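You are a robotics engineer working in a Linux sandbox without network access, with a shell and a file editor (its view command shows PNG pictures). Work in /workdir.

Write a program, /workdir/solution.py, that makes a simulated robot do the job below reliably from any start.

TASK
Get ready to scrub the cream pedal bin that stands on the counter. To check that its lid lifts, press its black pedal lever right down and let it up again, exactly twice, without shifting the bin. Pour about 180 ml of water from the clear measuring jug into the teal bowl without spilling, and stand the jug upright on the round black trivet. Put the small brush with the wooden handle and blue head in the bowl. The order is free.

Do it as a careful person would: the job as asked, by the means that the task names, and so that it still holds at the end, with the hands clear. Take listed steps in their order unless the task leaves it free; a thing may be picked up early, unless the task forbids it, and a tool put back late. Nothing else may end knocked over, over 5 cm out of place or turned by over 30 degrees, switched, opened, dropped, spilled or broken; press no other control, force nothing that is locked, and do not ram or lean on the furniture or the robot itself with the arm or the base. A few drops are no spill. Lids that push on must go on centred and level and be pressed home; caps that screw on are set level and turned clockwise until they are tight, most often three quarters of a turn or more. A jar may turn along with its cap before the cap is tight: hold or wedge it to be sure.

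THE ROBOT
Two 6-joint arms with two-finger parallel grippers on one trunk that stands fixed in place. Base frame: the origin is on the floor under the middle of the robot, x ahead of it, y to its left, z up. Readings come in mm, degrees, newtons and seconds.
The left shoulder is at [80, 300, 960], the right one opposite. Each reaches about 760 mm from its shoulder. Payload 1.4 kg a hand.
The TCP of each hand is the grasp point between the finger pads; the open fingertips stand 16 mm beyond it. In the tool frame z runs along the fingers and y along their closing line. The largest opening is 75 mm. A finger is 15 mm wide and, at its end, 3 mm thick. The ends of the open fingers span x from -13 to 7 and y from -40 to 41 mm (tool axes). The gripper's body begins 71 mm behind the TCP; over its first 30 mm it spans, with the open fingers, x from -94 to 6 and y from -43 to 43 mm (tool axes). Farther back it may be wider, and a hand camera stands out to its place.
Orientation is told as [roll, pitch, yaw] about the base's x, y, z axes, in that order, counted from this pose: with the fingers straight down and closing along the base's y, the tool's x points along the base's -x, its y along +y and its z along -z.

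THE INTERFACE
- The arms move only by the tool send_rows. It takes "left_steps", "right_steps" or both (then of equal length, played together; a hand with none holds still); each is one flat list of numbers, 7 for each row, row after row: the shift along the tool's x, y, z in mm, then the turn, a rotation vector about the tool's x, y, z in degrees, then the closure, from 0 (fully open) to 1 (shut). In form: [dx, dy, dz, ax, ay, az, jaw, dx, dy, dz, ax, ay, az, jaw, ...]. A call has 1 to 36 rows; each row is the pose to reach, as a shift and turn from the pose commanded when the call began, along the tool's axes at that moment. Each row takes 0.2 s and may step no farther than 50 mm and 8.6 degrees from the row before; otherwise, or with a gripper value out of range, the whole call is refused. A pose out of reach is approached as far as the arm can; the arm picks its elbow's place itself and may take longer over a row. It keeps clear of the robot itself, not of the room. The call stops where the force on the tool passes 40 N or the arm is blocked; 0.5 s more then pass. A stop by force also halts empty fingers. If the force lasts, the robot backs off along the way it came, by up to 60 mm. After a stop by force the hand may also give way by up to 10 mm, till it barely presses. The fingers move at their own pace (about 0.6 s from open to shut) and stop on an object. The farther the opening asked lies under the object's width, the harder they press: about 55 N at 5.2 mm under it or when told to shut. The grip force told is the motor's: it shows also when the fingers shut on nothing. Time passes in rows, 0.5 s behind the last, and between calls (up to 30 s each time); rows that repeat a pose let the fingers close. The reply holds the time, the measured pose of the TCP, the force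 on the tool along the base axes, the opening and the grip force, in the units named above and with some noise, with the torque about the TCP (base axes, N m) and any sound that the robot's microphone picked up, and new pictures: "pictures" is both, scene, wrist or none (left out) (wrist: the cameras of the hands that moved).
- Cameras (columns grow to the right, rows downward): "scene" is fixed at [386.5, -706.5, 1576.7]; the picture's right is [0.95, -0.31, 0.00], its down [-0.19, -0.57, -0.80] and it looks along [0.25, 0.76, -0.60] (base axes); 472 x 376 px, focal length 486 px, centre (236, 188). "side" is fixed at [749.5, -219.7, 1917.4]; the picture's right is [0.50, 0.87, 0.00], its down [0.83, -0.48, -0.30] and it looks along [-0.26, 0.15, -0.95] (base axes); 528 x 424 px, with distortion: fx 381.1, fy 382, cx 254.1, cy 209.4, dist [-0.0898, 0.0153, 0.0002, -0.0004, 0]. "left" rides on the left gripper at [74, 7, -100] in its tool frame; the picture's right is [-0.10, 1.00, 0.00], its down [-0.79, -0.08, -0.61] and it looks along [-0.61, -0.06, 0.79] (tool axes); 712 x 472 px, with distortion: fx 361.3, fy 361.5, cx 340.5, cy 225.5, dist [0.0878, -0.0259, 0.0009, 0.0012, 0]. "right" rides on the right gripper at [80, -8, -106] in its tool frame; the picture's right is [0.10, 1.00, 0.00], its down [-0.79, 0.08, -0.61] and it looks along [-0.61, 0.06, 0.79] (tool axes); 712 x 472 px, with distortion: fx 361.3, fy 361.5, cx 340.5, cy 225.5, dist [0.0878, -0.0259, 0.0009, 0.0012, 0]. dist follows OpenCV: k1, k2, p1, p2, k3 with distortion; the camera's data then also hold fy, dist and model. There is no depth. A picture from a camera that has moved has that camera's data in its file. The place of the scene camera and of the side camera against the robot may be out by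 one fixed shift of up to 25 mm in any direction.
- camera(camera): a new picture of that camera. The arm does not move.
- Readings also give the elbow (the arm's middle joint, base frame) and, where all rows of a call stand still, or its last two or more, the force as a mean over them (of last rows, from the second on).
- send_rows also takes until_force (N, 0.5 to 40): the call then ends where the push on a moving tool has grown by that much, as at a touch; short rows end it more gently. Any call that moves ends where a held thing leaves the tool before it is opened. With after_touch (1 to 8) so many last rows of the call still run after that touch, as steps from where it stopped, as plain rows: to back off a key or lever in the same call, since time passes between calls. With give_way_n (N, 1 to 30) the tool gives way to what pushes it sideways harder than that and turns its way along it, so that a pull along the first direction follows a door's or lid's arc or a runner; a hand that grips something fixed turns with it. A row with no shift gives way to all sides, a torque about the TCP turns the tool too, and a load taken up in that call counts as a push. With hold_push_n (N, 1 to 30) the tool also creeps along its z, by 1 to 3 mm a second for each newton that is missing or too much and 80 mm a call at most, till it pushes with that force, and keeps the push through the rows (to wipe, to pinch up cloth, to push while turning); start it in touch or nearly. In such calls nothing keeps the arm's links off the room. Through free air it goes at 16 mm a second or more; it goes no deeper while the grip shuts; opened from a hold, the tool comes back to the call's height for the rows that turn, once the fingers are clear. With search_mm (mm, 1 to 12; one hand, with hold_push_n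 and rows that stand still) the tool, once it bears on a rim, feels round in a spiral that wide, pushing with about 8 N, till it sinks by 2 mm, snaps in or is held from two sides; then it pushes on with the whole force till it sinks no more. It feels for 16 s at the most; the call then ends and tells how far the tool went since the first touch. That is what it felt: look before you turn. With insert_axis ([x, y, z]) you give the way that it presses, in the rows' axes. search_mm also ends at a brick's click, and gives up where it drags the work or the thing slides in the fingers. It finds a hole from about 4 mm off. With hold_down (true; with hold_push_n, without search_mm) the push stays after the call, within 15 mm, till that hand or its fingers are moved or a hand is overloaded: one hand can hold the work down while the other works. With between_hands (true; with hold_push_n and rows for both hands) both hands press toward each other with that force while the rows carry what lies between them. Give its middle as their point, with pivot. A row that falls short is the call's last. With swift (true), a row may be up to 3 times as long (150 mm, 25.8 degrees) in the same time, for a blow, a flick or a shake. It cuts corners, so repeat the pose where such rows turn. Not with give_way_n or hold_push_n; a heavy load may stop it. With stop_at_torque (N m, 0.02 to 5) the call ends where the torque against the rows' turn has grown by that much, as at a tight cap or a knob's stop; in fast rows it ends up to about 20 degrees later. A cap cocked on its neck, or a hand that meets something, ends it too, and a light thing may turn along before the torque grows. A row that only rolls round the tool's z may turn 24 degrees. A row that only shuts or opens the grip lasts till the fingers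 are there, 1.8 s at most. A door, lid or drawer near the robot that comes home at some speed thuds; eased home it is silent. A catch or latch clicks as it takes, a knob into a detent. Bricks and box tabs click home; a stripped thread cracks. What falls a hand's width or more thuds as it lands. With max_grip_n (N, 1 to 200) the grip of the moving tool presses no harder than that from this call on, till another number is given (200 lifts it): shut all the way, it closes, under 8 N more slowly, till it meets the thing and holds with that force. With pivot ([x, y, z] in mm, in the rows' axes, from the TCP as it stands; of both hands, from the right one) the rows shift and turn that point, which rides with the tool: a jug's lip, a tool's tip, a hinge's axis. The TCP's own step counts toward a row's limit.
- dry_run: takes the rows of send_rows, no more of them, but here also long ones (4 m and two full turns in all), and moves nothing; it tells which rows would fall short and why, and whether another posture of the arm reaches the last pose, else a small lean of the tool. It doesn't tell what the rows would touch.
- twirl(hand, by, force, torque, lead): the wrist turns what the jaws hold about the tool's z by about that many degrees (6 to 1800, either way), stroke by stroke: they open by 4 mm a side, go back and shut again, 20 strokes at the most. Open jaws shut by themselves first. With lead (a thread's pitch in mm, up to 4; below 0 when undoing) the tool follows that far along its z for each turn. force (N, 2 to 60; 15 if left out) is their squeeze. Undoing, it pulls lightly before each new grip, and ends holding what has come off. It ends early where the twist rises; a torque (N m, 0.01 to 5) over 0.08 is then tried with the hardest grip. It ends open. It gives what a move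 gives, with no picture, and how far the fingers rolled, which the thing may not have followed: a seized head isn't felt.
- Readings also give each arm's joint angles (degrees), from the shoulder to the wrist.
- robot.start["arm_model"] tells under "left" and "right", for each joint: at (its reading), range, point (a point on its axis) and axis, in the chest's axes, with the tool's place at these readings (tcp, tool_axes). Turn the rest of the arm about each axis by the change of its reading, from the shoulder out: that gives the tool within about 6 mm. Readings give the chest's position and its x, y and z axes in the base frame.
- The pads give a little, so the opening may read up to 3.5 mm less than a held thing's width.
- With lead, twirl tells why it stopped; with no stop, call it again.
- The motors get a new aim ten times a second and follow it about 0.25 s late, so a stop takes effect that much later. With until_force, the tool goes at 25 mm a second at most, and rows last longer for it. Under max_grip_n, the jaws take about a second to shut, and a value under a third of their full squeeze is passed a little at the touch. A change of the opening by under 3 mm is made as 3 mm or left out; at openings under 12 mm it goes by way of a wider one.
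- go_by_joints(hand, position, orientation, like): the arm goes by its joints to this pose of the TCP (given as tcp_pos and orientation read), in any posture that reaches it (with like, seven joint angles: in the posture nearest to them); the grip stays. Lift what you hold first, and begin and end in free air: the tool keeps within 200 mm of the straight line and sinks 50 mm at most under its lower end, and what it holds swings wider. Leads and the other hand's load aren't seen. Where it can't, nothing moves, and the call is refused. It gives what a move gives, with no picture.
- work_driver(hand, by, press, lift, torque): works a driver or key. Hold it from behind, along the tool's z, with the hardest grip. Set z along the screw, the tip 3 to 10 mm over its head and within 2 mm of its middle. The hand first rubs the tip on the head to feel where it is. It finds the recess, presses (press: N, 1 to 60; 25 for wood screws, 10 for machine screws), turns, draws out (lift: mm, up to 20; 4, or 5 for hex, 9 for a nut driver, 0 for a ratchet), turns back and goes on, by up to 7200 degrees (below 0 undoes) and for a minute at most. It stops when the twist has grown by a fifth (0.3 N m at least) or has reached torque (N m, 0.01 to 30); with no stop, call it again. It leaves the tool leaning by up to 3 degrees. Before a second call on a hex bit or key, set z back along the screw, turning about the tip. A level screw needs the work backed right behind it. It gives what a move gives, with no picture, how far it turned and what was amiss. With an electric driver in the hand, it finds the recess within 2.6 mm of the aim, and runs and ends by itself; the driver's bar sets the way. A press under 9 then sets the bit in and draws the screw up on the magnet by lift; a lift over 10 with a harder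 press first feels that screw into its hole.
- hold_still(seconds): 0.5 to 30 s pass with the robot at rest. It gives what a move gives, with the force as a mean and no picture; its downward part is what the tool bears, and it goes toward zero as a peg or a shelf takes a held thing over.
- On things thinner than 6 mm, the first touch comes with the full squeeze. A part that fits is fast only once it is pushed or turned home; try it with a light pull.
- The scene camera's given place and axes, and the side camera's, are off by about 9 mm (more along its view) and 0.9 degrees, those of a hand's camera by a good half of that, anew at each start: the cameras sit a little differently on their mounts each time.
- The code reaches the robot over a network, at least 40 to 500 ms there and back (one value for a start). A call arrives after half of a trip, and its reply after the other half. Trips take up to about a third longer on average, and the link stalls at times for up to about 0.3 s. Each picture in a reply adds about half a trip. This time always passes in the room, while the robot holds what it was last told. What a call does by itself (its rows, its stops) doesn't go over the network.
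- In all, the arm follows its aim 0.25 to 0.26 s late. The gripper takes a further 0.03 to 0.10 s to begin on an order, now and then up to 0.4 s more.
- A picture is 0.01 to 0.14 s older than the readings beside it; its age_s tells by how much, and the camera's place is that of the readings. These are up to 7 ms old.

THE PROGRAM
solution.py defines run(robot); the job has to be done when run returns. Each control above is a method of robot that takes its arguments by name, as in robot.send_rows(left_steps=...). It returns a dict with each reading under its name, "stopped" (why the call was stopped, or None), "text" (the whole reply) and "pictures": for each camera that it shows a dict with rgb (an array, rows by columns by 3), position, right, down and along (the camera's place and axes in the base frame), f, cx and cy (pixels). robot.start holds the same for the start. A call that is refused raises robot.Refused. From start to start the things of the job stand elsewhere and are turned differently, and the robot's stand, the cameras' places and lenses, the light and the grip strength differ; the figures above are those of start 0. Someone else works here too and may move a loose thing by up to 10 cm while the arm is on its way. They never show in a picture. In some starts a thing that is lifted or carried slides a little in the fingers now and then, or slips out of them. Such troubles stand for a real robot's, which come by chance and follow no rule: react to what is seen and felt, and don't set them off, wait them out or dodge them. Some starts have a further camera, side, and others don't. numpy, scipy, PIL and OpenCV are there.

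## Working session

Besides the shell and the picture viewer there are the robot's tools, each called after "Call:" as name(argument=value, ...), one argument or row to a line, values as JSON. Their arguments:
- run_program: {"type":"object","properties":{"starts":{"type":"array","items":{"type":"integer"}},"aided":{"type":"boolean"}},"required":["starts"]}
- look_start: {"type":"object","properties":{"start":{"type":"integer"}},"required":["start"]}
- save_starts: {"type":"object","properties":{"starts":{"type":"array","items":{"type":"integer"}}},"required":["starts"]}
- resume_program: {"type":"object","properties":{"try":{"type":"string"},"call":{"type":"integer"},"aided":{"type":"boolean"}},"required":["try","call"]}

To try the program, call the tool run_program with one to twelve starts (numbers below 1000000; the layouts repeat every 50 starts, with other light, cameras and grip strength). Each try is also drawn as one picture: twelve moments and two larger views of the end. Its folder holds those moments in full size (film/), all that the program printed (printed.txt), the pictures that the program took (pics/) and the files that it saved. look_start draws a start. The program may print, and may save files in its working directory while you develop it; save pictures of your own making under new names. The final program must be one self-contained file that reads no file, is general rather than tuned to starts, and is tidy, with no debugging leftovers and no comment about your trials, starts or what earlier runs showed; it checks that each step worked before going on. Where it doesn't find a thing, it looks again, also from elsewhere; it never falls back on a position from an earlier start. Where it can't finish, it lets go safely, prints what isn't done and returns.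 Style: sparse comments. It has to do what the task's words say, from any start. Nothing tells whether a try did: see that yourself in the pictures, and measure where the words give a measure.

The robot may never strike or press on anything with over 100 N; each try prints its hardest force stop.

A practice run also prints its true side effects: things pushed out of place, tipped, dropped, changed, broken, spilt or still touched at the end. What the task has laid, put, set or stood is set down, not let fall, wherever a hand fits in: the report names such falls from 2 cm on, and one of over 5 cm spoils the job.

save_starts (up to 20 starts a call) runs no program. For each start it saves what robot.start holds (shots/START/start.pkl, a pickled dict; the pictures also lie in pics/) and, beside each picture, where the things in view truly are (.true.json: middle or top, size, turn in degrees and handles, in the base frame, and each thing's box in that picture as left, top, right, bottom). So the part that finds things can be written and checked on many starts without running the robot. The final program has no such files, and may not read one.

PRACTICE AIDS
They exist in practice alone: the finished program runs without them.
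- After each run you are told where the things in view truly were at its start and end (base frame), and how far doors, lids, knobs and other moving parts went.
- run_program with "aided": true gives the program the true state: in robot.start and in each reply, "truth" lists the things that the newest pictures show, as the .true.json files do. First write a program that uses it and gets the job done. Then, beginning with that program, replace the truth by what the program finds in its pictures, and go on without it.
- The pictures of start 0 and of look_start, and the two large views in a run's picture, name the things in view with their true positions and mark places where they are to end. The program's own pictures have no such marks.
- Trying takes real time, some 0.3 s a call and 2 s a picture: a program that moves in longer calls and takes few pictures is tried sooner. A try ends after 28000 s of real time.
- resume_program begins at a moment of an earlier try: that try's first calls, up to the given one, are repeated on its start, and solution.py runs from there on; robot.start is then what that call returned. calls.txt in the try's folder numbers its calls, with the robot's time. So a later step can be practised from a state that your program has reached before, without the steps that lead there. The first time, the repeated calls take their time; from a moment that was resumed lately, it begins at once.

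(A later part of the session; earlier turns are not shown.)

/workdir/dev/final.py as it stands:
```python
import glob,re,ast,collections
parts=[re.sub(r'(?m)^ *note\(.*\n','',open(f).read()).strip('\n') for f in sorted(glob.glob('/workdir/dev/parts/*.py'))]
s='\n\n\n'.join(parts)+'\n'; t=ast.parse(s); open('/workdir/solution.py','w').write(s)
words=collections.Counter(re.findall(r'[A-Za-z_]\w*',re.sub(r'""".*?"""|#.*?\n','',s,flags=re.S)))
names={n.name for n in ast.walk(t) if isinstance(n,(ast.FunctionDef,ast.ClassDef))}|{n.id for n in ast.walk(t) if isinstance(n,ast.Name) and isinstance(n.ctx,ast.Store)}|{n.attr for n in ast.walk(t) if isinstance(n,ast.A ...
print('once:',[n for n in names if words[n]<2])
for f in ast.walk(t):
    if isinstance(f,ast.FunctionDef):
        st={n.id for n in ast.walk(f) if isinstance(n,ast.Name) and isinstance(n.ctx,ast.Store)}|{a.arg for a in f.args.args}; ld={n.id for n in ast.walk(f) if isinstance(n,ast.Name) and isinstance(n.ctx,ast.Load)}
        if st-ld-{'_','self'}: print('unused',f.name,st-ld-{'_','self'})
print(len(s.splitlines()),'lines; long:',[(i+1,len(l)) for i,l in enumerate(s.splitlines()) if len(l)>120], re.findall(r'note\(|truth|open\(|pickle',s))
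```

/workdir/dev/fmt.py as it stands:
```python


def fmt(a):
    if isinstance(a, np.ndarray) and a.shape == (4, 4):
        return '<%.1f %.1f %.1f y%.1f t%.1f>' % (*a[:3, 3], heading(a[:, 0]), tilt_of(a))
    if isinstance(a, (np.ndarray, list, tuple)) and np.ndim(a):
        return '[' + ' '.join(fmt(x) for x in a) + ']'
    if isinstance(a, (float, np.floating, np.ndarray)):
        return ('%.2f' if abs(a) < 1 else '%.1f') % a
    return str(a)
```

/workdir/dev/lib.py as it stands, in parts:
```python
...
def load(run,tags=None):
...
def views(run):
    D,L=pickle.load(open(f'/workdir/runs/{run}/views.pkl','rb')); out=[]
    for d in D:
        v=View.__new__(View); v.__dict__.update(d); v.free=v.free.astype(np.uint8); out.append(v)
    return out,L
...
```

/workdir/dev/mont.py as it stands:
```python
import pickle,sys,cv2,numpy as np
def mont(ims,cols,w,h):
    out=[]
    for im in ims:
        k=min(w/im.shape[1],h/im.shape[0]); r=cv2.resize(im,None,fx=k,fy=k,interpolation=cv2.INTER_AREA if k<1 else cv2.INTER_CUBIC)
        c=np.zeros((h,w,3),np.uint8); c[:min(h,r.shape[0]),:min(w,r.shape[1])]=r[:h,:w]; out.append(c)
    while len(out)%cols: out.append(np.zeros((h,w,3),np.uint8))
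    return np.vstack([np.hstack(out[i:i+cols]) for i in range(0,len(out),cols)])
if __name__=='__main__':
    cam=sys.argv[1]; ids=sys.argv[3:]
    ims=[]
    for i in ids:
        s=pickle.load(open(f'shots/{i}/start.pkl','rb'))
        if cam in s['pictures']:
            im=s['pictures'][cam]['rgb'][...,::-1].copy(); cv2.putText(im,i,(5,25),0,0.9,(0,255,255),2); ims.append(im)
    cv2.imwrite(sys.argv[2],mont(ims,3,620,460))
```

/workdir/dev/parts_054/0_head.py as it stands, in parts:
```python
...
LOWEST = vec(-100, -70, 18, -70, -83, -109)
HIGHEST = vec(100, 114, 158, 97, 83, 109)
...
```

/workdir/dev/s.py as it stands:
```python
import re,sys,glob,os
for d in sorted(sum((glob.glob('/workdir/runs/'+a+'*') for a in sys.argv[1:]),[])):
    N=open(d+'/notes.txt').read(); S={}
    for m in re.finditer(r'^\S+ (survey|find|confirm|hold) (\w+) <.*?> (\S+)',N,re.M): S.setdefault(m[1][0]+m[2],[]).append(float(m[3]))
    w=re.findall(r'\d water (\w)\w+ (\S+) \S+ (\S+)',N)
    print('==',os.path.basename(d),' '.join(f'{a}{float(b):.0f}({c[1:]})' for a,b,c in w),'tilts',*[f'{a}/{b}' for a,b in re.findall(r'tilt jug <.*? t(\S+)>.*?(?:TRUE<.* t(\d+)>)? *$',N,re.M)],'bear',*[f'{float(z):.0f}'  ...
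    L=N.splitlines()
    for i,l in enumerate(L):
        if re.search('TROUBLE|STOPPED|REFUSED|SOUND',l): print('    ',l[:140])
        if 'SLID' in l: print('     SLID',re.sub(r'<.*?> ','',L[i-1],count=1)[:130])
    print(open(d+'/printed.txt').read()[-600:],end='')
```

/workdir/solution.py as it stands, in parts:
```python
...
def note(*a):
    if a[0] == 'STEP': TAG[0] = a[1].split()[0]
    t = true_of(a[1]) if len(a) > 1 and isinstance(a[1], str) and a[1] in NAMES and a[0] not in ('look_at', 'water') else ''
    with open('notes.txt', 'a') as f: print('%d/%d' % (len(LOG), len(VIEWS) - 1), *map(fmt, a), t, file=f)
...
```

```bash
cd /workdir && python dev/s.py 056 2>&1 | cut -c1-190; grep -n "bowl" runs/056_start677/notes.txt | cut -c1-160 | head -30; python dev/final.py | tail -1; cp -r dev/parts dev/parts_056; cp solution.py dev/final_056.py; grep -c "note(" solution.py; grep -n "truth\|open(\|pickle" solution.py
```

```text
== 056_start650 j268(.34) j89(.34) b180(.50) tilts 71.4/72 73.9/74 bear low: hjug0.26 cpu 137 time 445.3 
     78/17 TROUBLE forced regrip 
     SLID 140/27 hold jug 0.31 0.16 [-0.23 -1.4 -11.1] [-0.49 -0.34 1.9] TRUE<746 -216 934 y81 t1>
     156/27 TROUBLE forced regrip 
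     SLID 248/40 hold jug 0.31 0.17 [-0.18 -0.33 -10.0] [1.3 -0.36 0.53] TRUE<566 -240 956 y110 t1>
The bowl holds about 180 ml.
== 056_start655 j262(.34) j88(.33) b177(.57) tilts 72.1/72 74.4/75 bear low: cbowl0.21 cpu 136 time 559.2 
     88/17 TROUBLE forced regrip 
     228/27 TROUBLE forced regrip 
The bowl holds about 177 ml.
== 056_start658 j237(.25) j60(.30) b176(.51) tilts 74.3/74 77.3/78 bear low: cbowl0.19 cpu 153 time 463.5 
     58/17 TROUBLE forced regrip 
     100/27 TROUBLE forced regrip 
The bowl holds about 176 ml.
== 056_start677 j269(.31) j85(.32) b182(.56) tilts 70.7/71 74.0/75 bear low: hjug0.25 cpu 137 time 379.3 
     51/17 TROUBLE forced regrip 
     88/29 TROUBLE forced regrip 
     SLID 129/42 hold jug 0.26 0.15 [0.29 -2.6 -10.4] [1.6 0.03 1.5] TRUE<407 -239 956 y139 t2>
The bowl holds about 182 ml.
== 056_start679 j242(.32) j64(.35) b181(.49) tilts 74.1/75 76.6/77 bear low: hjug0.25 cpu 137 time 452.9 
     82/17 TROUBLE forced regrip 
     SLID 116/24 hold jug 0.27 0 [-0.18 0.69 -4.0] [-0.55 -0.35 1.1] TRUE<738 -175 942 y89 t2>
     163/27 TROUBLE forced regrip 
     SLID 260/40 hold jug 0.29 0 [0.05 1.2 -8.9] [3.4 -0.87 1.2] TRUE<571 -286 955 y110 t4>
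The bowl holds about 181 ml.
== 056_start683 j285(.33) j100(.31) b191(.56) tilts 69.9/71 72.4/73 bear low: cjug0.28 cbowl0.14 cpu 155 time 627.4 
     86/17 TROUBLE forced regrip 
     251/27 TROUBLE forced regrip 
     272/31 TROUBLE the right arm does not get to its aim 
The bowl holds about 191 ml.
4:24/9 survey bowl <488.8 -13.2 915.9 y-0.0 t0.0> 0.38 TRUE<480 -20 949 y-90 t0>
9:24/9 STEP pouring 180 ml into the bowl 
10:24/9 look_at bowl right 1.4 
13:26/10 look_at bowl right 1.2 
16:28/11 find bowl <489.5 -12.9 915.2 y-0.0 t0.0> 0.37 [0.40 0.50 0.25 0.34] TRUE<480 -20 949 y-90 t0>
41:53/17 STEP pouring 180 ml into the bowl 
42:53/17 look_at bowl left 1.4 
45:55/18 look_at bowl right 1.2 
48:57/19 find bowl <416.9 53.6 915.9 y0.0 t0.0> 0.36 [0.41 0.53 0.19 0.30] TRUE<409 47 949 y-91 t0>
49:57/19 look_at bowl left 1.2 
52:59/20 look_at bowl left 1.1 
55:61/21 find bowl <416.7 52.4 916.4 y0.0 t0.0> 0.37 [0.42 0.52 0.23 0.32] TRUE<409 47 949 y-91 t0>
76:77/26 look_at bowl left 1.3 
78:78/27 confirm bowl <416.8 51.6 915.6 y-0.0 t0.0> 0.39 1.1 [0.47 0.54 0.22 0.32] TRUE<409 47 949 y-91 t0>
85:90/29 STEP pouring 180 ml into the bowl 
86:90/29 look_at bowl left 1.4 
89:92/30 look_at bowl left 1.3 
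92:94/31 find bowl <416.6 52.0 916.2 y-0.0 t0.0> 0.40 [0.45 0.57 0.24 0.34] TRUE<409 47 949 y-91 t0>
113:110/36 look_at bowl left 1.2 
116:112/37 confirm bowl <417.1 51.3 915.2 y-0.0 t0.0> 0.39 1.4 [0.45 0.56 0.24 0.32] TRUE<409 47 949 y-91 t0>
119:115/38 look_at bowl left 1.3 
121:116/39 confirm bowl <417.2 51.0 914.8 y-0.0 t0.0> 0.39 0.46 [0.46 0.56 0.24 0.32] TRUE<409 47 949 y-91 t0>
123:118/40 look_at bowl left 1.3 
125:119/41 confirm bowl <417.3 50.9 914.7 y-0.0 t0.0> 0.39 0.60 [0.45 0.56 0.24 0.32] TRUE<409 47 949 y-91 t0>
151:150/47 STEP getting the bowl's level to 180 ml 
152:150/47 look_at bowl left 1.3 
155:152/48 look_at bowl left 1.2 
158:154/49 find bowl <416.7 52.0 916.0 y-0.0 t0.0> 0.39 [0.45 0.55 0.23 0.33] TRUE<409 47 949 y-91 t0>
159:154/49 water bowl 182.0 29.4 0.56 0.18 1.2 
160:154/49 STEP putting the brush in the bowl 
1688 lines; long: [] []
0
```

```bash
cd /workdir && grep -n "" runs/056_start683/notes.txt | cut -c1-170 | sed -n 70,135p
```

```text
70:124/24 pour <-0.0 -0.0 0.0 y-40.0 t0.0> 33.9 
71:124/24 look_at bowl left 0.62 
72:124/24 route left 0 [136.5 130.4] 2 
73:126/25 relocate left [0.03 0.04 0.05 -0.00 -0.10 -0.02] 214 83 0.23 [0.08 -0.14 -0.38] 
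74:126/25 confirm bowl <573.4 75.4 914.2 y0.0 t0.0> 0.39 3.9 [0.48 0.43 0.31 0.33] TRUE<580 80 949 y-90 t0>
75:128/25 route right 98 [35.1 34.5] 8 
76:187/26 hold jug <446.6 185.2 945.7 y-40.0 t2.3> 0.35 0.35 [0.09 1.9 -2.6] [2.9 1.1 0.04] TRUE<452 177 942 y-40 t2>
77:188/26 route right 18 [34.5 28.0] 5 
78:234/27 hold jug <689.4 -143.8 941.7 y-91.6 t3.2> 0.39 0.39 [0.35 1.1 -2.6] [2.9 1.2 0.32] TRUE<691 -142 943 y-92 t1>
79:248/27 put jug <683.9 -144.1 914.0 y-92.0 t0.0> <683.5 -143.4 916.9 y-91.9 t0.5> TRUE<690 -142 917 y-92 t1>
80:251/27 TROUBLE forced regrip 
81:253/27 STEP pouring 180 ml into the bowl 
82:253/27 look_at bowl left 1.3 
83:253/27 route left 3 [130.4 36.3] 3 
84:255/28 relocate left [-0.05 0.02 -0.05 -0.12 -0.03 -0.08] 284 127 0.20 [0.29 -0.58 -0.03] 
85:255/28 look_at bowl right 1.1 
86:255/28 route right 0 [36.9 45.1] 2 
87:257/29 relocate right [0.01 0.10 0.14 0.01 -0.37 -0.03] 284 41 0.22 [0.06 -0.58 -1.2] 
88:257/29 find bowl <571.0 78.0 915.0 y0.0 t0.0> 0.36 [0.42 0.45 0.26 0.31] TRUE<580 80 949 y-90 t0>
89:257/29 look_at jug right 1.3 
90:257/29 route right 0 [45.1 81.2] 2 
91:259/30 relocate right [-0.13 -0.02 -0.13 -0.04 0.11 0.02] 216 71 0.14 [0.38 -0.60 0.62] 
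92:259/30 look_at jug left 1.3 
93:259/30 route left 0 [38.8 61.2] 2 
94:261/31 relocate left [0.07 -0.10 0.05 0.12 0.04 0.16] 220 69 0.24 [-0.08 1.0 0.52] 
95:261/31 find jug <680.7 -142.1 914.1 y-92.9 t0.0> 0.37 [0.38 0.33 0.62 0.18 0.00 1.1 -0.02] TRUE<690 -141 915 y-92 t0>
96:261/31 take_jug right 68.0 1.0 27.2 8.2 
97:261/31 take_jug right 73.0 1.0 21.7 5.9 
98:261/31 take_jug right 78.0 1.0 17.2 3.7 
99:261/31 route left 57 [61.2 136.5] 9 
100:262/31 route right 0 [79.6 43.0] 2 
101:272/31 TROUBLE the right arm does not get to its aim 
102:274/31 STEP pouring 180 ml into the bowl 
103:274/31 look_at bowl right 1.2 
104:274/31 route right 0 [49.6 91.2] 2 
105:276/32 relocate right [-0.09 0.12 0.16 -0.14 -0.08 -0.08] 326 33 0.21 [0.93 -0.42 -1.4] 
106:276/32 look_at bowl left 1.1 
107:276/32 route left 0 [136.5 42.7] 2 
108:278/33 relocate left [-0.08 0.15 -0.02 -0.18 0.03 -0.18] 419 251 0.19 [0.74 -0.88 -0.63] 
109:278/33 find bowl <570.6 78.5 915.6 y-0.0 t0.0> 0.35 [0.41 0.41 0.27 0.33] TRUE<580 80 949 y-90 t0>
110:278/33 look_at jug right 1.3 
111:278/33 route right 0 [40.8 79.4] 2 
112:280/34 relocate right [-0.18 -0.30 0.12 0.05 0.44 -0.12] 370 131 0.28 [-0.76 -1.3 1.4] 
113:280/34 look_at jug right 1.2 
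114:280/34 route right 0 [79.4 141.6] 2 
115:282/35 relocate right [0.21 0.12 -0.02 -0.15 -0.17 0.39] 402 220 0.20 [0.41 1.5 -0.51] 
116:282/35 find jug <680.3 -141.9 914.5 y-93.8 t0.0> 0.38 [0.41 0.34 0.65 0.27 0.06 0.81 0.15] TRUE<690 -141 915 y-92 t0>
117:282/35 take_jug right 68.0 1.0 26.5 8.1 
118:282/35 take_jug right 73.0 1.0 20.8 5.8 
119:282/35 take_jug right 78.0 1.0 16.1 3.6 
120:282/35 route right 0 [141.6 42.7] 2 
121:285/36 relocate right [-0.02 -0.07 -0.02 0.02 0.06 -0.20] 375 0 0.25 [0.03 -0.53 0.71] 
122:285/36 confirm jug <680.7 -140.9 914.2 y-90.9 t0.0> 0.30 4.6 [0.38 0.29 0.00 0.47 0.11 0.84 0.02] TRUE<690 -141 915 y-92 t0>
123:285/36 approach jug <681.3 -140.9 914.0 y-92.6 t0.0> TRUE<690 -141 915 y-92 t0>
124:287/37 relocate right [0.15 0.05 0.00 -0.05 0.12 -0.03] 517 2 0.19 [-0.57 1.3 -0.35] 
125:287/37 confirm jug <681.3 -140.5 913.4 y-92.3 t0.0> 0.32 0.88 [0.38 0.25 0.00 0.33 0.01 1.2 0.03] TRUE<690 -141 915 y-92 t0>
126:287/37 approach jug <681.6 -141.0 913.9 y-91.6 t0.0> TRUE<690 -141 915 y-92 t0>
127:292/37 gripped jug 9.4 <-94.4 -7.8 79.7 y-87.0 t112.0> TRUE<690 -141 916 y-93 t1>
128:303/38 hold jug <677.4 -146.5 940.7 y-92.5 t3.4> 0.40 0.40 [0.60 3.5 -3.0] [3.6 1.0 -0.04] TRUE<678 -147 942 y-93 t2>
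129:303/38 pour <-0.0 -0.0 0.0 y-40.0 t0.0> 33.6 
130:303/38 look_at bowl left 0.65 
131:303/38 route left 0 [54.7 130.6] 2 
132:305/39 relocate left [-0.17 0.01 0.05 0.10 -0.09 0.11] 226 60 0.25 [0.23 -0.56 -0.34] 
133:305/39 confirm bowl <572.5 76.0 914.5 y0.0 t0.0> 0.39 3.3 [0.48 0.45 0.31 0.33] TRUE<580 80 949 y-90 t0>
134:307/39 route right 130 [35.9 34.5] 9 
135:366/40 hold jug <448.1 187.5 945.4 y-40.2 t2.6> 0.35 0.35 [0.09 1.8 -3.0] [3.1 1.1 0.01] TRUE<452 179 941 y-41 t2>
```

```bash
cd /workdir/dev && cat > t92.py <<'E'
from lib import *
run,a,b=sys.argv[1],int(sys.argv[2]),int(sys.argv[3])
D,L=pickle.load(open(f'/workdir/runs/{run}/views.pkl','rb'))
for i in range(a,b):
    n,kw,r=L[i]; h=kw.get('hand','right')
    note(i+1,n,h,r.get('t'),'aim',kw.get('aim',0),'err',kw.get('aim',0)-kw.get('q',0),'F',np.array(r.get(h+'_ft_force',[0])), np.array(r.get(h+'_joint angles',[0])))
    t=[l for l in r['text'].splitlines() if not l.startswith(('left','right','t:','chest','truth'))]
    if t: print('    ',str(t)[:260])
print(LOWEST,HIGHEST)
E
python t92.py 056_start683 261 275
```

```text
262 send_rows left 370.8 aim [35.0 -20.0 80.0 85.0 0.00 0.00] err [0.58 0.31 -0.25 0.13 -0.27 0.34] F [1.8 2.5 2.6] [-34.5 -20.3 0.00 94.2 68.5 89.8 -0.10]
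263 send_rows right 373.4 aim [36.1 26.4 69.3 21.8 -35.7 16.9] err [-0.11 -0.91 -0.22 -0.41 -0.17 0.05] F [2.7 3.0 0.10] [36.3 26.7 0.00 83.2 4.8 125.4 15.0]
264 send_rows right 374.5 aim [36.1 26.4 69.3 21.8 -35.7 16.9] err [-0.11 -0.91 -0.22 -0.41 -0.17 0.05] F [3.4 2.7 0.00] [36.3 26.6 0.00 83.2 4.8 125.4 15.0]
265 send_rows right 375.5 aim [36.1 26.4 69.3 21.8 -35.7 16.9] err [-0.10 -0.14 -0.18 -0.14 0.05 0.08] F [2.4 1.4 -0.50] [36.3 25.9 0.00 83.2 4.5 125.6 15.0]
266 send_rows right 376.5 aim [36.1 26.4 69.3 21.8 -35.7 16.9] err [0.03 -0.09 -0.28 0.09 -0.02 -0.26] F [2.3 1.0 -1.1] [36.2 25.9 0.00 83.2 4.4 125.6 15.3]
267 send_rows right 377.5 aim [36.1 26.4 69.3 21.8 -35.7 16.9] err [0.03 0.41 -0.34 0.58 -0.00 -0.20] F [4.1 1.9 -0.20] [36.2 25.4 0.00 83.2 3.9 125.6 15.3]
268 send_rows right 378.6 aim [36.1 26.4 69.3 21.8 -35.7 16.9] err [0.01 0.33 -0.24 0.27 0.08 -0.24] F [-4.7 -2.7 -2.4] [36.1 25.5 0.00 83.2 4.2 125.6 15.3]
269 send_rows right 379.6 aim [36.1 26.4 69.3 21.8 -35.7 16.9] err [-0.04 0.37 -0.27 0.26 -0.03 0.06] F [-0.60 -1.6 -0.50] [36.2 25.4 0.00 83.2 4.1 125.6 15.0]
270 send_rows right 380.6 aim [36.1 26.4 69.3 21.8 -35.7 16.9] err [0.05 0.31 0.54 -0.45 -0.12 0.05] F [-3.7 -2.5 -1.4] [36.1 25.5 0.00 82.4 4.8 125.6 15.0]
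271 send_rows right 381.6 aim [36.1 26.4 69.3 21.8 -35.7 16.9] err [0.04 0.33 0.49 -0.17 -0.08 0.02] F [0.20 0.10 1.2] [36.2 25.5 0.00 82.4 4.5 125.6 15.0]
272 go_by_joints right 382.4 aim 0 err 0 F [0.40 -0.10 0.80] [36.2 25.4 0.00 82.4 4.6 125.6 15.0]
273 send_rows left 383.9 aim [35.0 -20.0 80.0 85.0 0.00 0.00] err [0.59 0.28 -0.29 0.10 -0.22 0.27] F [1.3 1.9 2.4] [-34.5 -20.3 0.00 94.3 68.5 89.8 -0.10]
274 send_rows right 385.3 aim [36.0 26.0 68.8 22.0 -35.6 16.9] err [0.02 -0.00 -0.06 0.07 -0.02 0.04] F [-2.2 -2.1 -0.30] [36.1 25.5 0.00 82.4 4.6 125.6 15.0]
275 send_rows right 388.0 aim [36.4 30.4 36.3 72.0 2.4 -2.7] err [0.30 -0.44 0.85 -0.61 -0.08 0.18] F [-5.1 -2.8 -4.2] [36.2 30.3 0.00 49.1 55.2 87.5 -4.7]
[-100.  -70.   18.  -70.  -83. -109.] [100. 114. 158.  97.  83. 109.]
```

Call:
run_program(
  starts=[36,37,38,39,40],
)

```text
start 36: the program ran to its end; ended at 393 s after 145 calls; force stops 0; side effects: none; picture: runs/057_start36/film.png
truly, at the start (base frame, mm): pedal middle [570.0, 250.0, 954.0], turned to -0.0 degrees (shut 0.0, open 6.0); measuring jug middle [730.0, -165.0, 987.0], turned -90.0 degrees; teal bowl middle [630.0, 30.0, 949.0], turned -90.0 degrees; trivet top [545.0, -220.0, 933.0], turned 3.0 degrees; pastry brush middle [550.0, -48.0, 921.0], turned 0.0 degrees; trivet middle [545.0, -220.0, 924.0], turned 3.0 degrees; pedal bin middle [720.0, 250.0, 1087.0], turned -90.0 degrees; mushroom gills middle [571.0, -524.0, 940.0], turned -90.0 degrees; mushroom gills middle [563.0, -534.0, 940.0], turned -90.0 degrees; mushroom gills middle [590.0, -521.0, 940.0], turned -90.0 degrees; mushroom gills middle [562.0, -556.0, 940.0], turned -90.0 degrees; mushroom gills middle [609.0, -524.0, 940.0],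 turned -90.0 degrees; mushroom gills middle [566.0, -572.0, 940.0], turned -90.0 degrees; portobello mushroom middle [590.0, -550.0, 933.0], turned -90.0 degrees; mushroom stem middle [590.0, -550.0, 951.0], turned -90.0 degrees; mushroom gills middle [617.0, -534.0, 940.0], turned -90.0 degrees
truly, at the end (base frame, mm): pedal middle [570.0, 250.0, 954.0], turned to -0.0 degrees (shut 0.0, open 6.0); measuring jug middle [554.0, -237.0, 1005.0], turned -72.0 degrees; teal bowl middle [630.0, 30.0, 949.0], turned -90.0 degrees; trivet top [545.0, -220.0, 933.0], turned 3.0 degrees; pastry brush middle [592.0, 53.0, 977.0], turned -30.0 degrees; mushroom gills middle [563.0, -534.0, 940.0], turned -90.0 degrees; mushroom gills middle [562.0, -556.0, 940.0], turned -90.0 degrees; mushroom gills middle [571.0, -524.0, 940.0], turned -90.0 degrees; mushroom gills middle [566.0, -572.0, 940.0], turned -90.0 degrees; mushroom gills middle [590.0, -521.0, 940.0], turned -90.0 degrees; mushroom stem middle [590.0, -550.0, 951.0], turned -90.0 degrees; mushroom gills middle [578.0, -578.0, 940.0], turned -90.0 degrees; portobello mushroom middle [590.0, -550.0, 933.0], turned -90.0 degrees; mushroom gills middle [609.0, -524.0, 940.0], turned -90.0 degrees; trivet middle [545.0, -220.0, 924.0], turned 3.0 degrees; mushroom gills middle [602.0, -578.0, 940.0], turned -90.0 degrees
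truly, parts that move: pedal turns from 0 (shut) to 6 (open) degrees: -0 at the start, -0 to 6.5 on the way, -0 at the end; pedal bin lid turns from 0 (shut) to 94 (open) degrees: -0 at the start, -0 to -0 on the way, -0 at the end; top kitchen unit drawer slides from 0 (shut) to 635 (open) mm: 0 at the start, 0 to 0 on the way, 0 at the end; second kitchen unit drawer slides from 0 (shut) to 635 (open) mm: 0 at the start, 0 to 0 on the way, 0 at the end
The bowl holds about 178 ml.

start 37: the program ran to its end; ended at 437 s after 155 calls; force stops 0; side effects: none; picture: runs/057_start37/film.png
truly, at the start (base frame, mm): pedal middle [520.0, 200.0, 954.0], turned to -0.0 degrees (shut 0.0, open 6.0); measuring jug middle [680.0, -278.0, 987.0], turned 77.0 degrees; teal bowl middle [580.0, -20.0, 949.0], turned -90.0 degrees; trivet top [488.0, -307.0, 933.0], turned -172.0 degrees; pastry brush middle [500.0, -98.0, 921.0], turned 0.0 degrees; trivet middle [488.0, -307.0, 924.0], turned -172.0 degrees; front right burner knob middle [524.0, 570.0, 848.0], turned to 0.0 degrees (shut 0.0, open 190.0); mushroom gills middle [521.0, -574.0, 940.0], turned -90.0 degrees; mushroom gills middle [513.0, -584.0, 940.0], turned -90.0 degrees; mushroom gills middle [540.0, -571.0, 940.0], turned -90.0 degrees; mushroom gills middle [512.0, -606.0, 940.0], turned -90.0 degrees; mushroom gills middle [559.0, -574.0, 940.0], turned -90.0 degrees; portobello mushroom middle [540.0, -600.0, 933.0], turned -90.0 degrees; mushroom stem middle [540.0, -600.0, 951.0], turned -90.0 degrees; mushroom gills middle [516.0, -622.0, 940.0], turned -90.0 degrees; pedal bin middle [670.0, 200.0, 1087.0], turned -90.0 degrees
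truly, at the end (base frame, mm): pedal middle [520.0, 200.0, 954.0], turned to -0.0 degrees (shut 0.0, open 6.0); measuring jug middle [483.0, -301.0, 1005.0], turned 139.0 degrees; teal bowl middle [580.0, -20.0, 949.0], turned -90.0 degrees; trivet top [488.0, -307.0, 933.0], turned -172.0 degrees; pastry brush middle [541.0, 3.0, 977.0], turned -30.0 degrees; trivet middle [488.0, -307.0, 924.0], turned -172.0 degrees; mushroom gills middle [513.0, -584.0, 940.0], turned -90.0 degrees; mushroom gills middle [521.0, -574.0, 940.0], turned -90.0 degrees; mushroom gills middle [512.0, -606.0, 940.0], turned -90.0 degrees; mushroom gills middle [540.0, -571.0, 940.0], turned -90.0 degrees; mushroom gills middle [516.0, -622.0, 940.0], turned -90.0 degrees; mushroom stem middle [540.0, -600.0, 951.0], turned -90.0 degrees; mushroom gills middle [559.0, -574.0, 940.0], turned -90.0 degrees; portobello mushroom middle [540.0, -600.0, 933.0], turned -90.0 degrees; mushroom gills middle [528.0, -628.0, 940.0], turned -90.0 degrees; mushroom gills middle [567.0, -584.0, 940.0], turned -90.0 degrees
truly, parts that move: pedal turns from 0 (shut) to 6 (open) degrees: -0 at the start, -0 to 6.5 on the way, -0 at the end; front right burner knob turns from 0 (shut) to 190 (open) degrees: 0 at the start, 0 to 0 on the way, 0 at the end; left pot cupboard door turns from 0 (shut) to 108 (open) degrees: 0 at the start, 0 to 0 on the way, 0 at the end; pedal bin lid turns from 0 (shut) to 94 (open) degrees: -0 at the start, -0 to -0 on the way, -0 at the end; top kitchen unit drawer slides from 0 (shut) to 635 (open) mm: 0 at the start, 0 to 0 on the way, 0 at the end; second kitchen unit drawer slides from 0 (shut) to 635 (open) mm: 0 at the start, 0 to 0 on the way, 0 at the end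; back right burner knob turns from 0 (shut) to 190 (open) degrees: 0 at the start, 0 to 0 on the way, 0 at the end
The bowl holds about 170 ml.

start 38: the program ran to its end; ended at 424 s after 148 calls; force stops 0; side effects: none; picture: runs/057_start38/film.png
truly, at the start (base frame, mm): pedal middle [470.0, 150.0, 954.0], turned to -0.0 degrees (shut 0.0, open 6.0); measuring jug middle [630.0, -265.0, 987.0], turned -90.0 degrees; teal bowl middle [530.0, -70.0, 949.0], turned -90.0 degrees; trivet top [444.0, -277.0, 933.0], turned 177.0 degrees; pastry brush middle [450.0, -148.0, 921.0], turned 0.0 degrees; mushroom gills middle [463.0, -634.0, 940.0], turned -90.0 degrees; trivet middle [444.0, -277.0, 924.0], turned 177.0 degrees; mushroom gills middle [471.0, -624.0, 940.0], turned -90.0 degrees; mushroom gills middle [462.0, -656.0, 940.0], turned -90.0 degrees; mushroom gills middle [490.0, -621.0, 940.0], turned -90.0 degrees; mushroom gills middle [466.0, -672.0, 940.0], turned -90.0 degrees; mushroom stem middle [490.0, -650.0, 951.0], turned -90.0 degrees; mushroom gills middle [509.0, -624.0, 940.0], turned -90.0 degrees; portobello mushroom middle [490.0, -650.0, 933.0], turned -90.0 degrees; front right burner knob middle [474.0, 520.0, 848.0], turned to 0.0 degrees (shut 0.0, open 190.0); mushroom gills middle [478.0, -678.0, 940.0], turned -90.0 degrees
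truly, at the end (base frame, mm): pedal middle [470.0, 150.0, 954.0], turned to -0.0 degrees (shut 0.0, open 6.0); measuring jug middle [449.0, -299.0, 1005.0], turned -101.0 degrees; teal bowl middle [530.0, -70.0, 949.0], turned -90.0 degrees; trivet top [444.0, -277.0, 933.0], turned 177.0 degrees; pastry brush middle [489.0, -85.0, 978.0], turned 20.0 degrees; trivet middle [444.0, -277.0, 924.0], turned 177.0 degrees; mushroom gills middle [471.0, -624.0, 940.0], turned -90.0 degrees; mushroom gills middle [463.0, -634.0, 940.0], turned -90.0 degrees; mushroom gills middle [490.0, -621.0, 940.0], turned -90.0 degrees; mushroom gills middle [462.0, -656.0, 940.0], turned -90.0 degrees; mushroom stem middle [490.0, -650.0, 951.0], turned -90.0 degrees; mushroom gills middle [509.0, -624.0, 940.0], turned -90.0 degrees; mushroom gills middle [466.0, -672.0, 940.0], turned -90.0 degrees; front right burner knob middle [474.0, 520.0, 848.0], turned to 0.0 degrees (shut 0.0, open 190.0); portobello mushroom middle [490.0, -650.0, 933.0], turned -90.0 degrees; mushroom gills middle [517.0, -634.0, 940.0], turned -90.0 degrees
truly, parts that move: pedal turns from 0 (shut) to 6 (open) degrees: -0 at the start, -0 to 6.5 on the way, -0 at the end; front right burner knob turns from 0 (shut) to 190 (open) degrees: 0 at the start, 0 to 0 on the way, 0 at the end; pedal bin lid turns from 0 (shut) to 94 (open) degrees: -0 at the start, -0 to -0 on the way, -0 at the end; back right burner knob turns from 0 (shut) to 190 (open) degrees: 0 at the start, 0 to 0 on the way, 0 at the end; top kitchen unit drawer slides from 0 (shut) to 635 (open) mm: 0 at the start, 0 to 0 on the way, 0 at the end; second kitchen unit drawer slides from 0 (shut) to 635 (open) mm: 0 at the start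, 0 to 0 on the way, 0 at the end
The bowl holds about 172 ml.

start 39: the program ran to its end; ended at 448 s after 215 calls; force stops 0; side effects: none; picture: runs/057_start39/film.png
truly, at the start (base frame, mm): pedal middle [570.0, 150.0, 954.0], turned to -0.0 degrees (shut 0.0, open 6.0); measuring jug middle [740.0, -257.0, 987.0], turned -93.0 degrees; teal bowl middle [630.0, -70.0, 949.0], turned -90.0 degrees; trivet top [529.0, -313.0, 933.0], turned -180.0 degrees; pastry brush middle [550.0, -148.0, 921.0], turned 0.0 degrees; trivet middle [529.0, -313.0, 924.0], turned -180.0 degrees; front right burner knob middle [574.0, 520.0, 848.0], turned to 0.0 degrees (shut 0.0, open 190.0); pedal bin middle [720.0, 150.0, 1087.0], turned -90.0 degrees; mushroom gills middle [571.0, -624.0, 940.0], turned -90.0 degrees; mushroom gills middle [563.0, -634.0, 940.0], turned -90.0 degrees; mushroom gills middle [590.0, -621.0, 940.0], turned -90.0 degrees; top kitchen unit drawer middle [788.0, 144.0, 790.0], slid to 0.0 (shut 0.0, open 635.0); left pot cupboard door middle [517.0, -384.0, 518.0], turned to 0.0 degrees (shut 0.0, open 108.0); mushroom gills middle [562.0, -656.0, 940.0], turned -90.0 degrees; mushroom gills middle [609.0, -624.0, 940.0], turned -90.0 degrees
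truly, at the end (base frame, mm): pedal middle [570.0, 150.0, 954.0], turned to -0.0 degrees (shut 0.0, open 6.0); measuring jug middle [542.0, -329.0, 1005.0], turned -72.0 degrees; teal bowl middle [630.0, -70.0, 949.0], turned -90.0 degrees; trivet top [529.0, -313.0, 933.0], turned -180.0 degrees; pastry brush middle [588.0, -85.0, 978.0], turned 20.0 degrees; trivet middle [529.0, -313.0, 924.0], turned -180.0 degrees; mushroom gills middle [563.0, -634.0, 940.0], turned -90.0 degrees; mushroom gills middle [571.0, -624.0, 940.0], turned -90.0 degrees; mushroom gills middle [562.0, -656.0, 940.0], turned -90.0 degrees; mushroom gills middle [590.0, -621.0, 940.0], turned -90.0 degrees; front right burner knob middle [574.0, 520.0, 848.0], turned to 0.0 degrees (shut 0.0, open 190.0); mushroom gills middle [566.0, -672.0, 940.0], turned -90.0 degrees; mushroom stem middle [590.0, -650.0, 951.0], turned -90.0 degrees; mushroom gills middle [609.0, -624.0, 940.0], turned -90.0 degrees; portobello mushroom middle [590.0, -650.0, 933.0], turned -90.0 degrees; mushroom gills middle [578.0, -678.0, 940.0], turned -90.0 degrees
truly, parts that move: pedal turns from 0 (shut) to 6 (open) degrees: -0 at the start, -0 to 6.5 on the way, -0 at the end; front right burner knob turns from 0 (shut) to 190 (open) degrees: 0 at the start, 0 to 0 on the way, 0 at the end; top kitchen unit drawer slides from 0 (shut) to 635 (open) mm: 0 at the start, 0 to 0 on the way, 0 at the end; left pot cupboard door turns from 0 (shut) to 108 (open) degrees: 0 at the start, 0 to 0 on the way, 0 at the end; pedal bin lid turns from 0 (shut) to 94 (open) degrees: -0 at the start, -0 to -0 on the way, -0 at the end; second kitchen unit drawer slides from 0 (shut) to 635 (open) mm: 0 at the start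, 0 to 0 on the way, 0 at the end
The bowl holds about 172 ml.

start 40: the program ran to its end; ended at 531 s after 252 calls; force stops 0; side effects: none; picture: runs/057_start40/film.png
truly, at the start (base frame, mm): pedal middle [620.0, 200.0, 954.0], turned to -0.0 degrees (shut 0.0, open 6.0); measuring jug middle [780.0, -215.0, 987.0], turned -90.0 degrees; teal bowl middle [680.0, -20.0, 949.0], turned -90.0 degrees; trivet top [606.0, -277.0, 933.0], turned 89.0 degrees; pastry brush middle [600.0, -98.0, 921.0], turned 0.0 degrees; trivet middle [606.0, -277.0, 924.0], turned 89.0 degrees; front right burner knob middle [624.0, 570.0, 848.0], turned to 0.0 degrees (shut 0.0, open 190.0); mushroom gills middle [613.0, -584.0, 940.0], turned -90.0 degrees; mushroom gills middle [612.0, -606.0, 940.0], turned -90.0 degrees; mushroom gills middle [659.0, -574.0, 940.0], turned -90.0 degrees; portobello mushroom middle [640.0, -600.0, 933.0], turned -90.0 degrees; mushroom stem middle [640.0, -600.0, 951.0], turned -90.0 degrees; mushroom gills middle [616.0, -622.0, 940.0], turned -90.0 degrees; mushroom gills middle [667.0, -584.0, 940.0], turned -90.0 degrees; pedal bin middle [770.0, 200.0, 1087.0], turned -90.0 degrees; left pot cupboard door middle [567.0, -334.0, 518.0], turned to 0.0 degrees (shut 0.0, open 108.0)
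truly, at the end (base frame, mm): pedal middle [620.0, 200.0, 954.0], turned to -0.0 degrees (shut 0.0, open 6.0); measuring jug middle [617.0, -300.0, 1005.0], turned -82.0 degrees; teal bowl middle [680.0, -20.0, 949.0], turned -90.0 degrees; trivet top [606.0, -277.0, 933.0], turned 89.0 degrees; pastry brush middle [635.0, -37.0, 977.0], turned 20.0 degrees; mushroom gills middle [613.0, -584.0, 940.0], turned -90.0 degrees; mushroom gills middle [612.0, -606.0, 940.0], turned -90.0 degrees; mushroom gills middle [621.0, -574.0, 940.0], turned -90.0 degrees; trivet middle [606.0, -277.0, 924.0], turned 89.0 degrees; mushroom gills middle [616.0, -622.0, 940.0], turned -90.0 degrees; mushroom gills middle [640.0, -571.0, 940.0], turned -90.0 degrees; mushroom stem middle [640.0, -600.0, 951.0], turned -90.0 degrees; portobello mushroom middle [640.0, -600.0, 933.0], turned -90.0 degrees; mushroom gills middle [628.0, -628.0, 940.0], turned -90.0 degrees; mushroom gills middle [659.0, -574.0, 940.0], turned -90.0 degrees
truly, parts that move: pedal turns from 0 (shut) to 6 (open) degrees: -0 at the start, -0 to 6.5 on the way, -0 at the end; front right burner knob turns from 0 (shut) to 190 (open) degrees: 0 at the start, 0 to 0 on the way, 0 at the end; left pot cupboard door turns from 0 (shut) to 108 (open) degrees: 0 at the start, 0 to 0 on the way, 0 at the end; pedal bin lid turns from 0 (shut) to 94 (open) degrees: -0 at the start, -0 to -0 on the way, -0 at the end; top kitchen unit drawer slides from 0 (shut) to 635 (open) mm: 0 at the start, 0 to 0 on the way, 0 at the end; back right burner knob turns from 0 (shut) to 190 (open) degrees: 0 at the start, 0 to 0 on the way, 0 at the end; second kitchen unit drawer slides from 0 (shut) to 635 (open) mm: 0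 at the start, 0 to 0 on the way, 0 at the end
The bowl holds about 191 ml.
```

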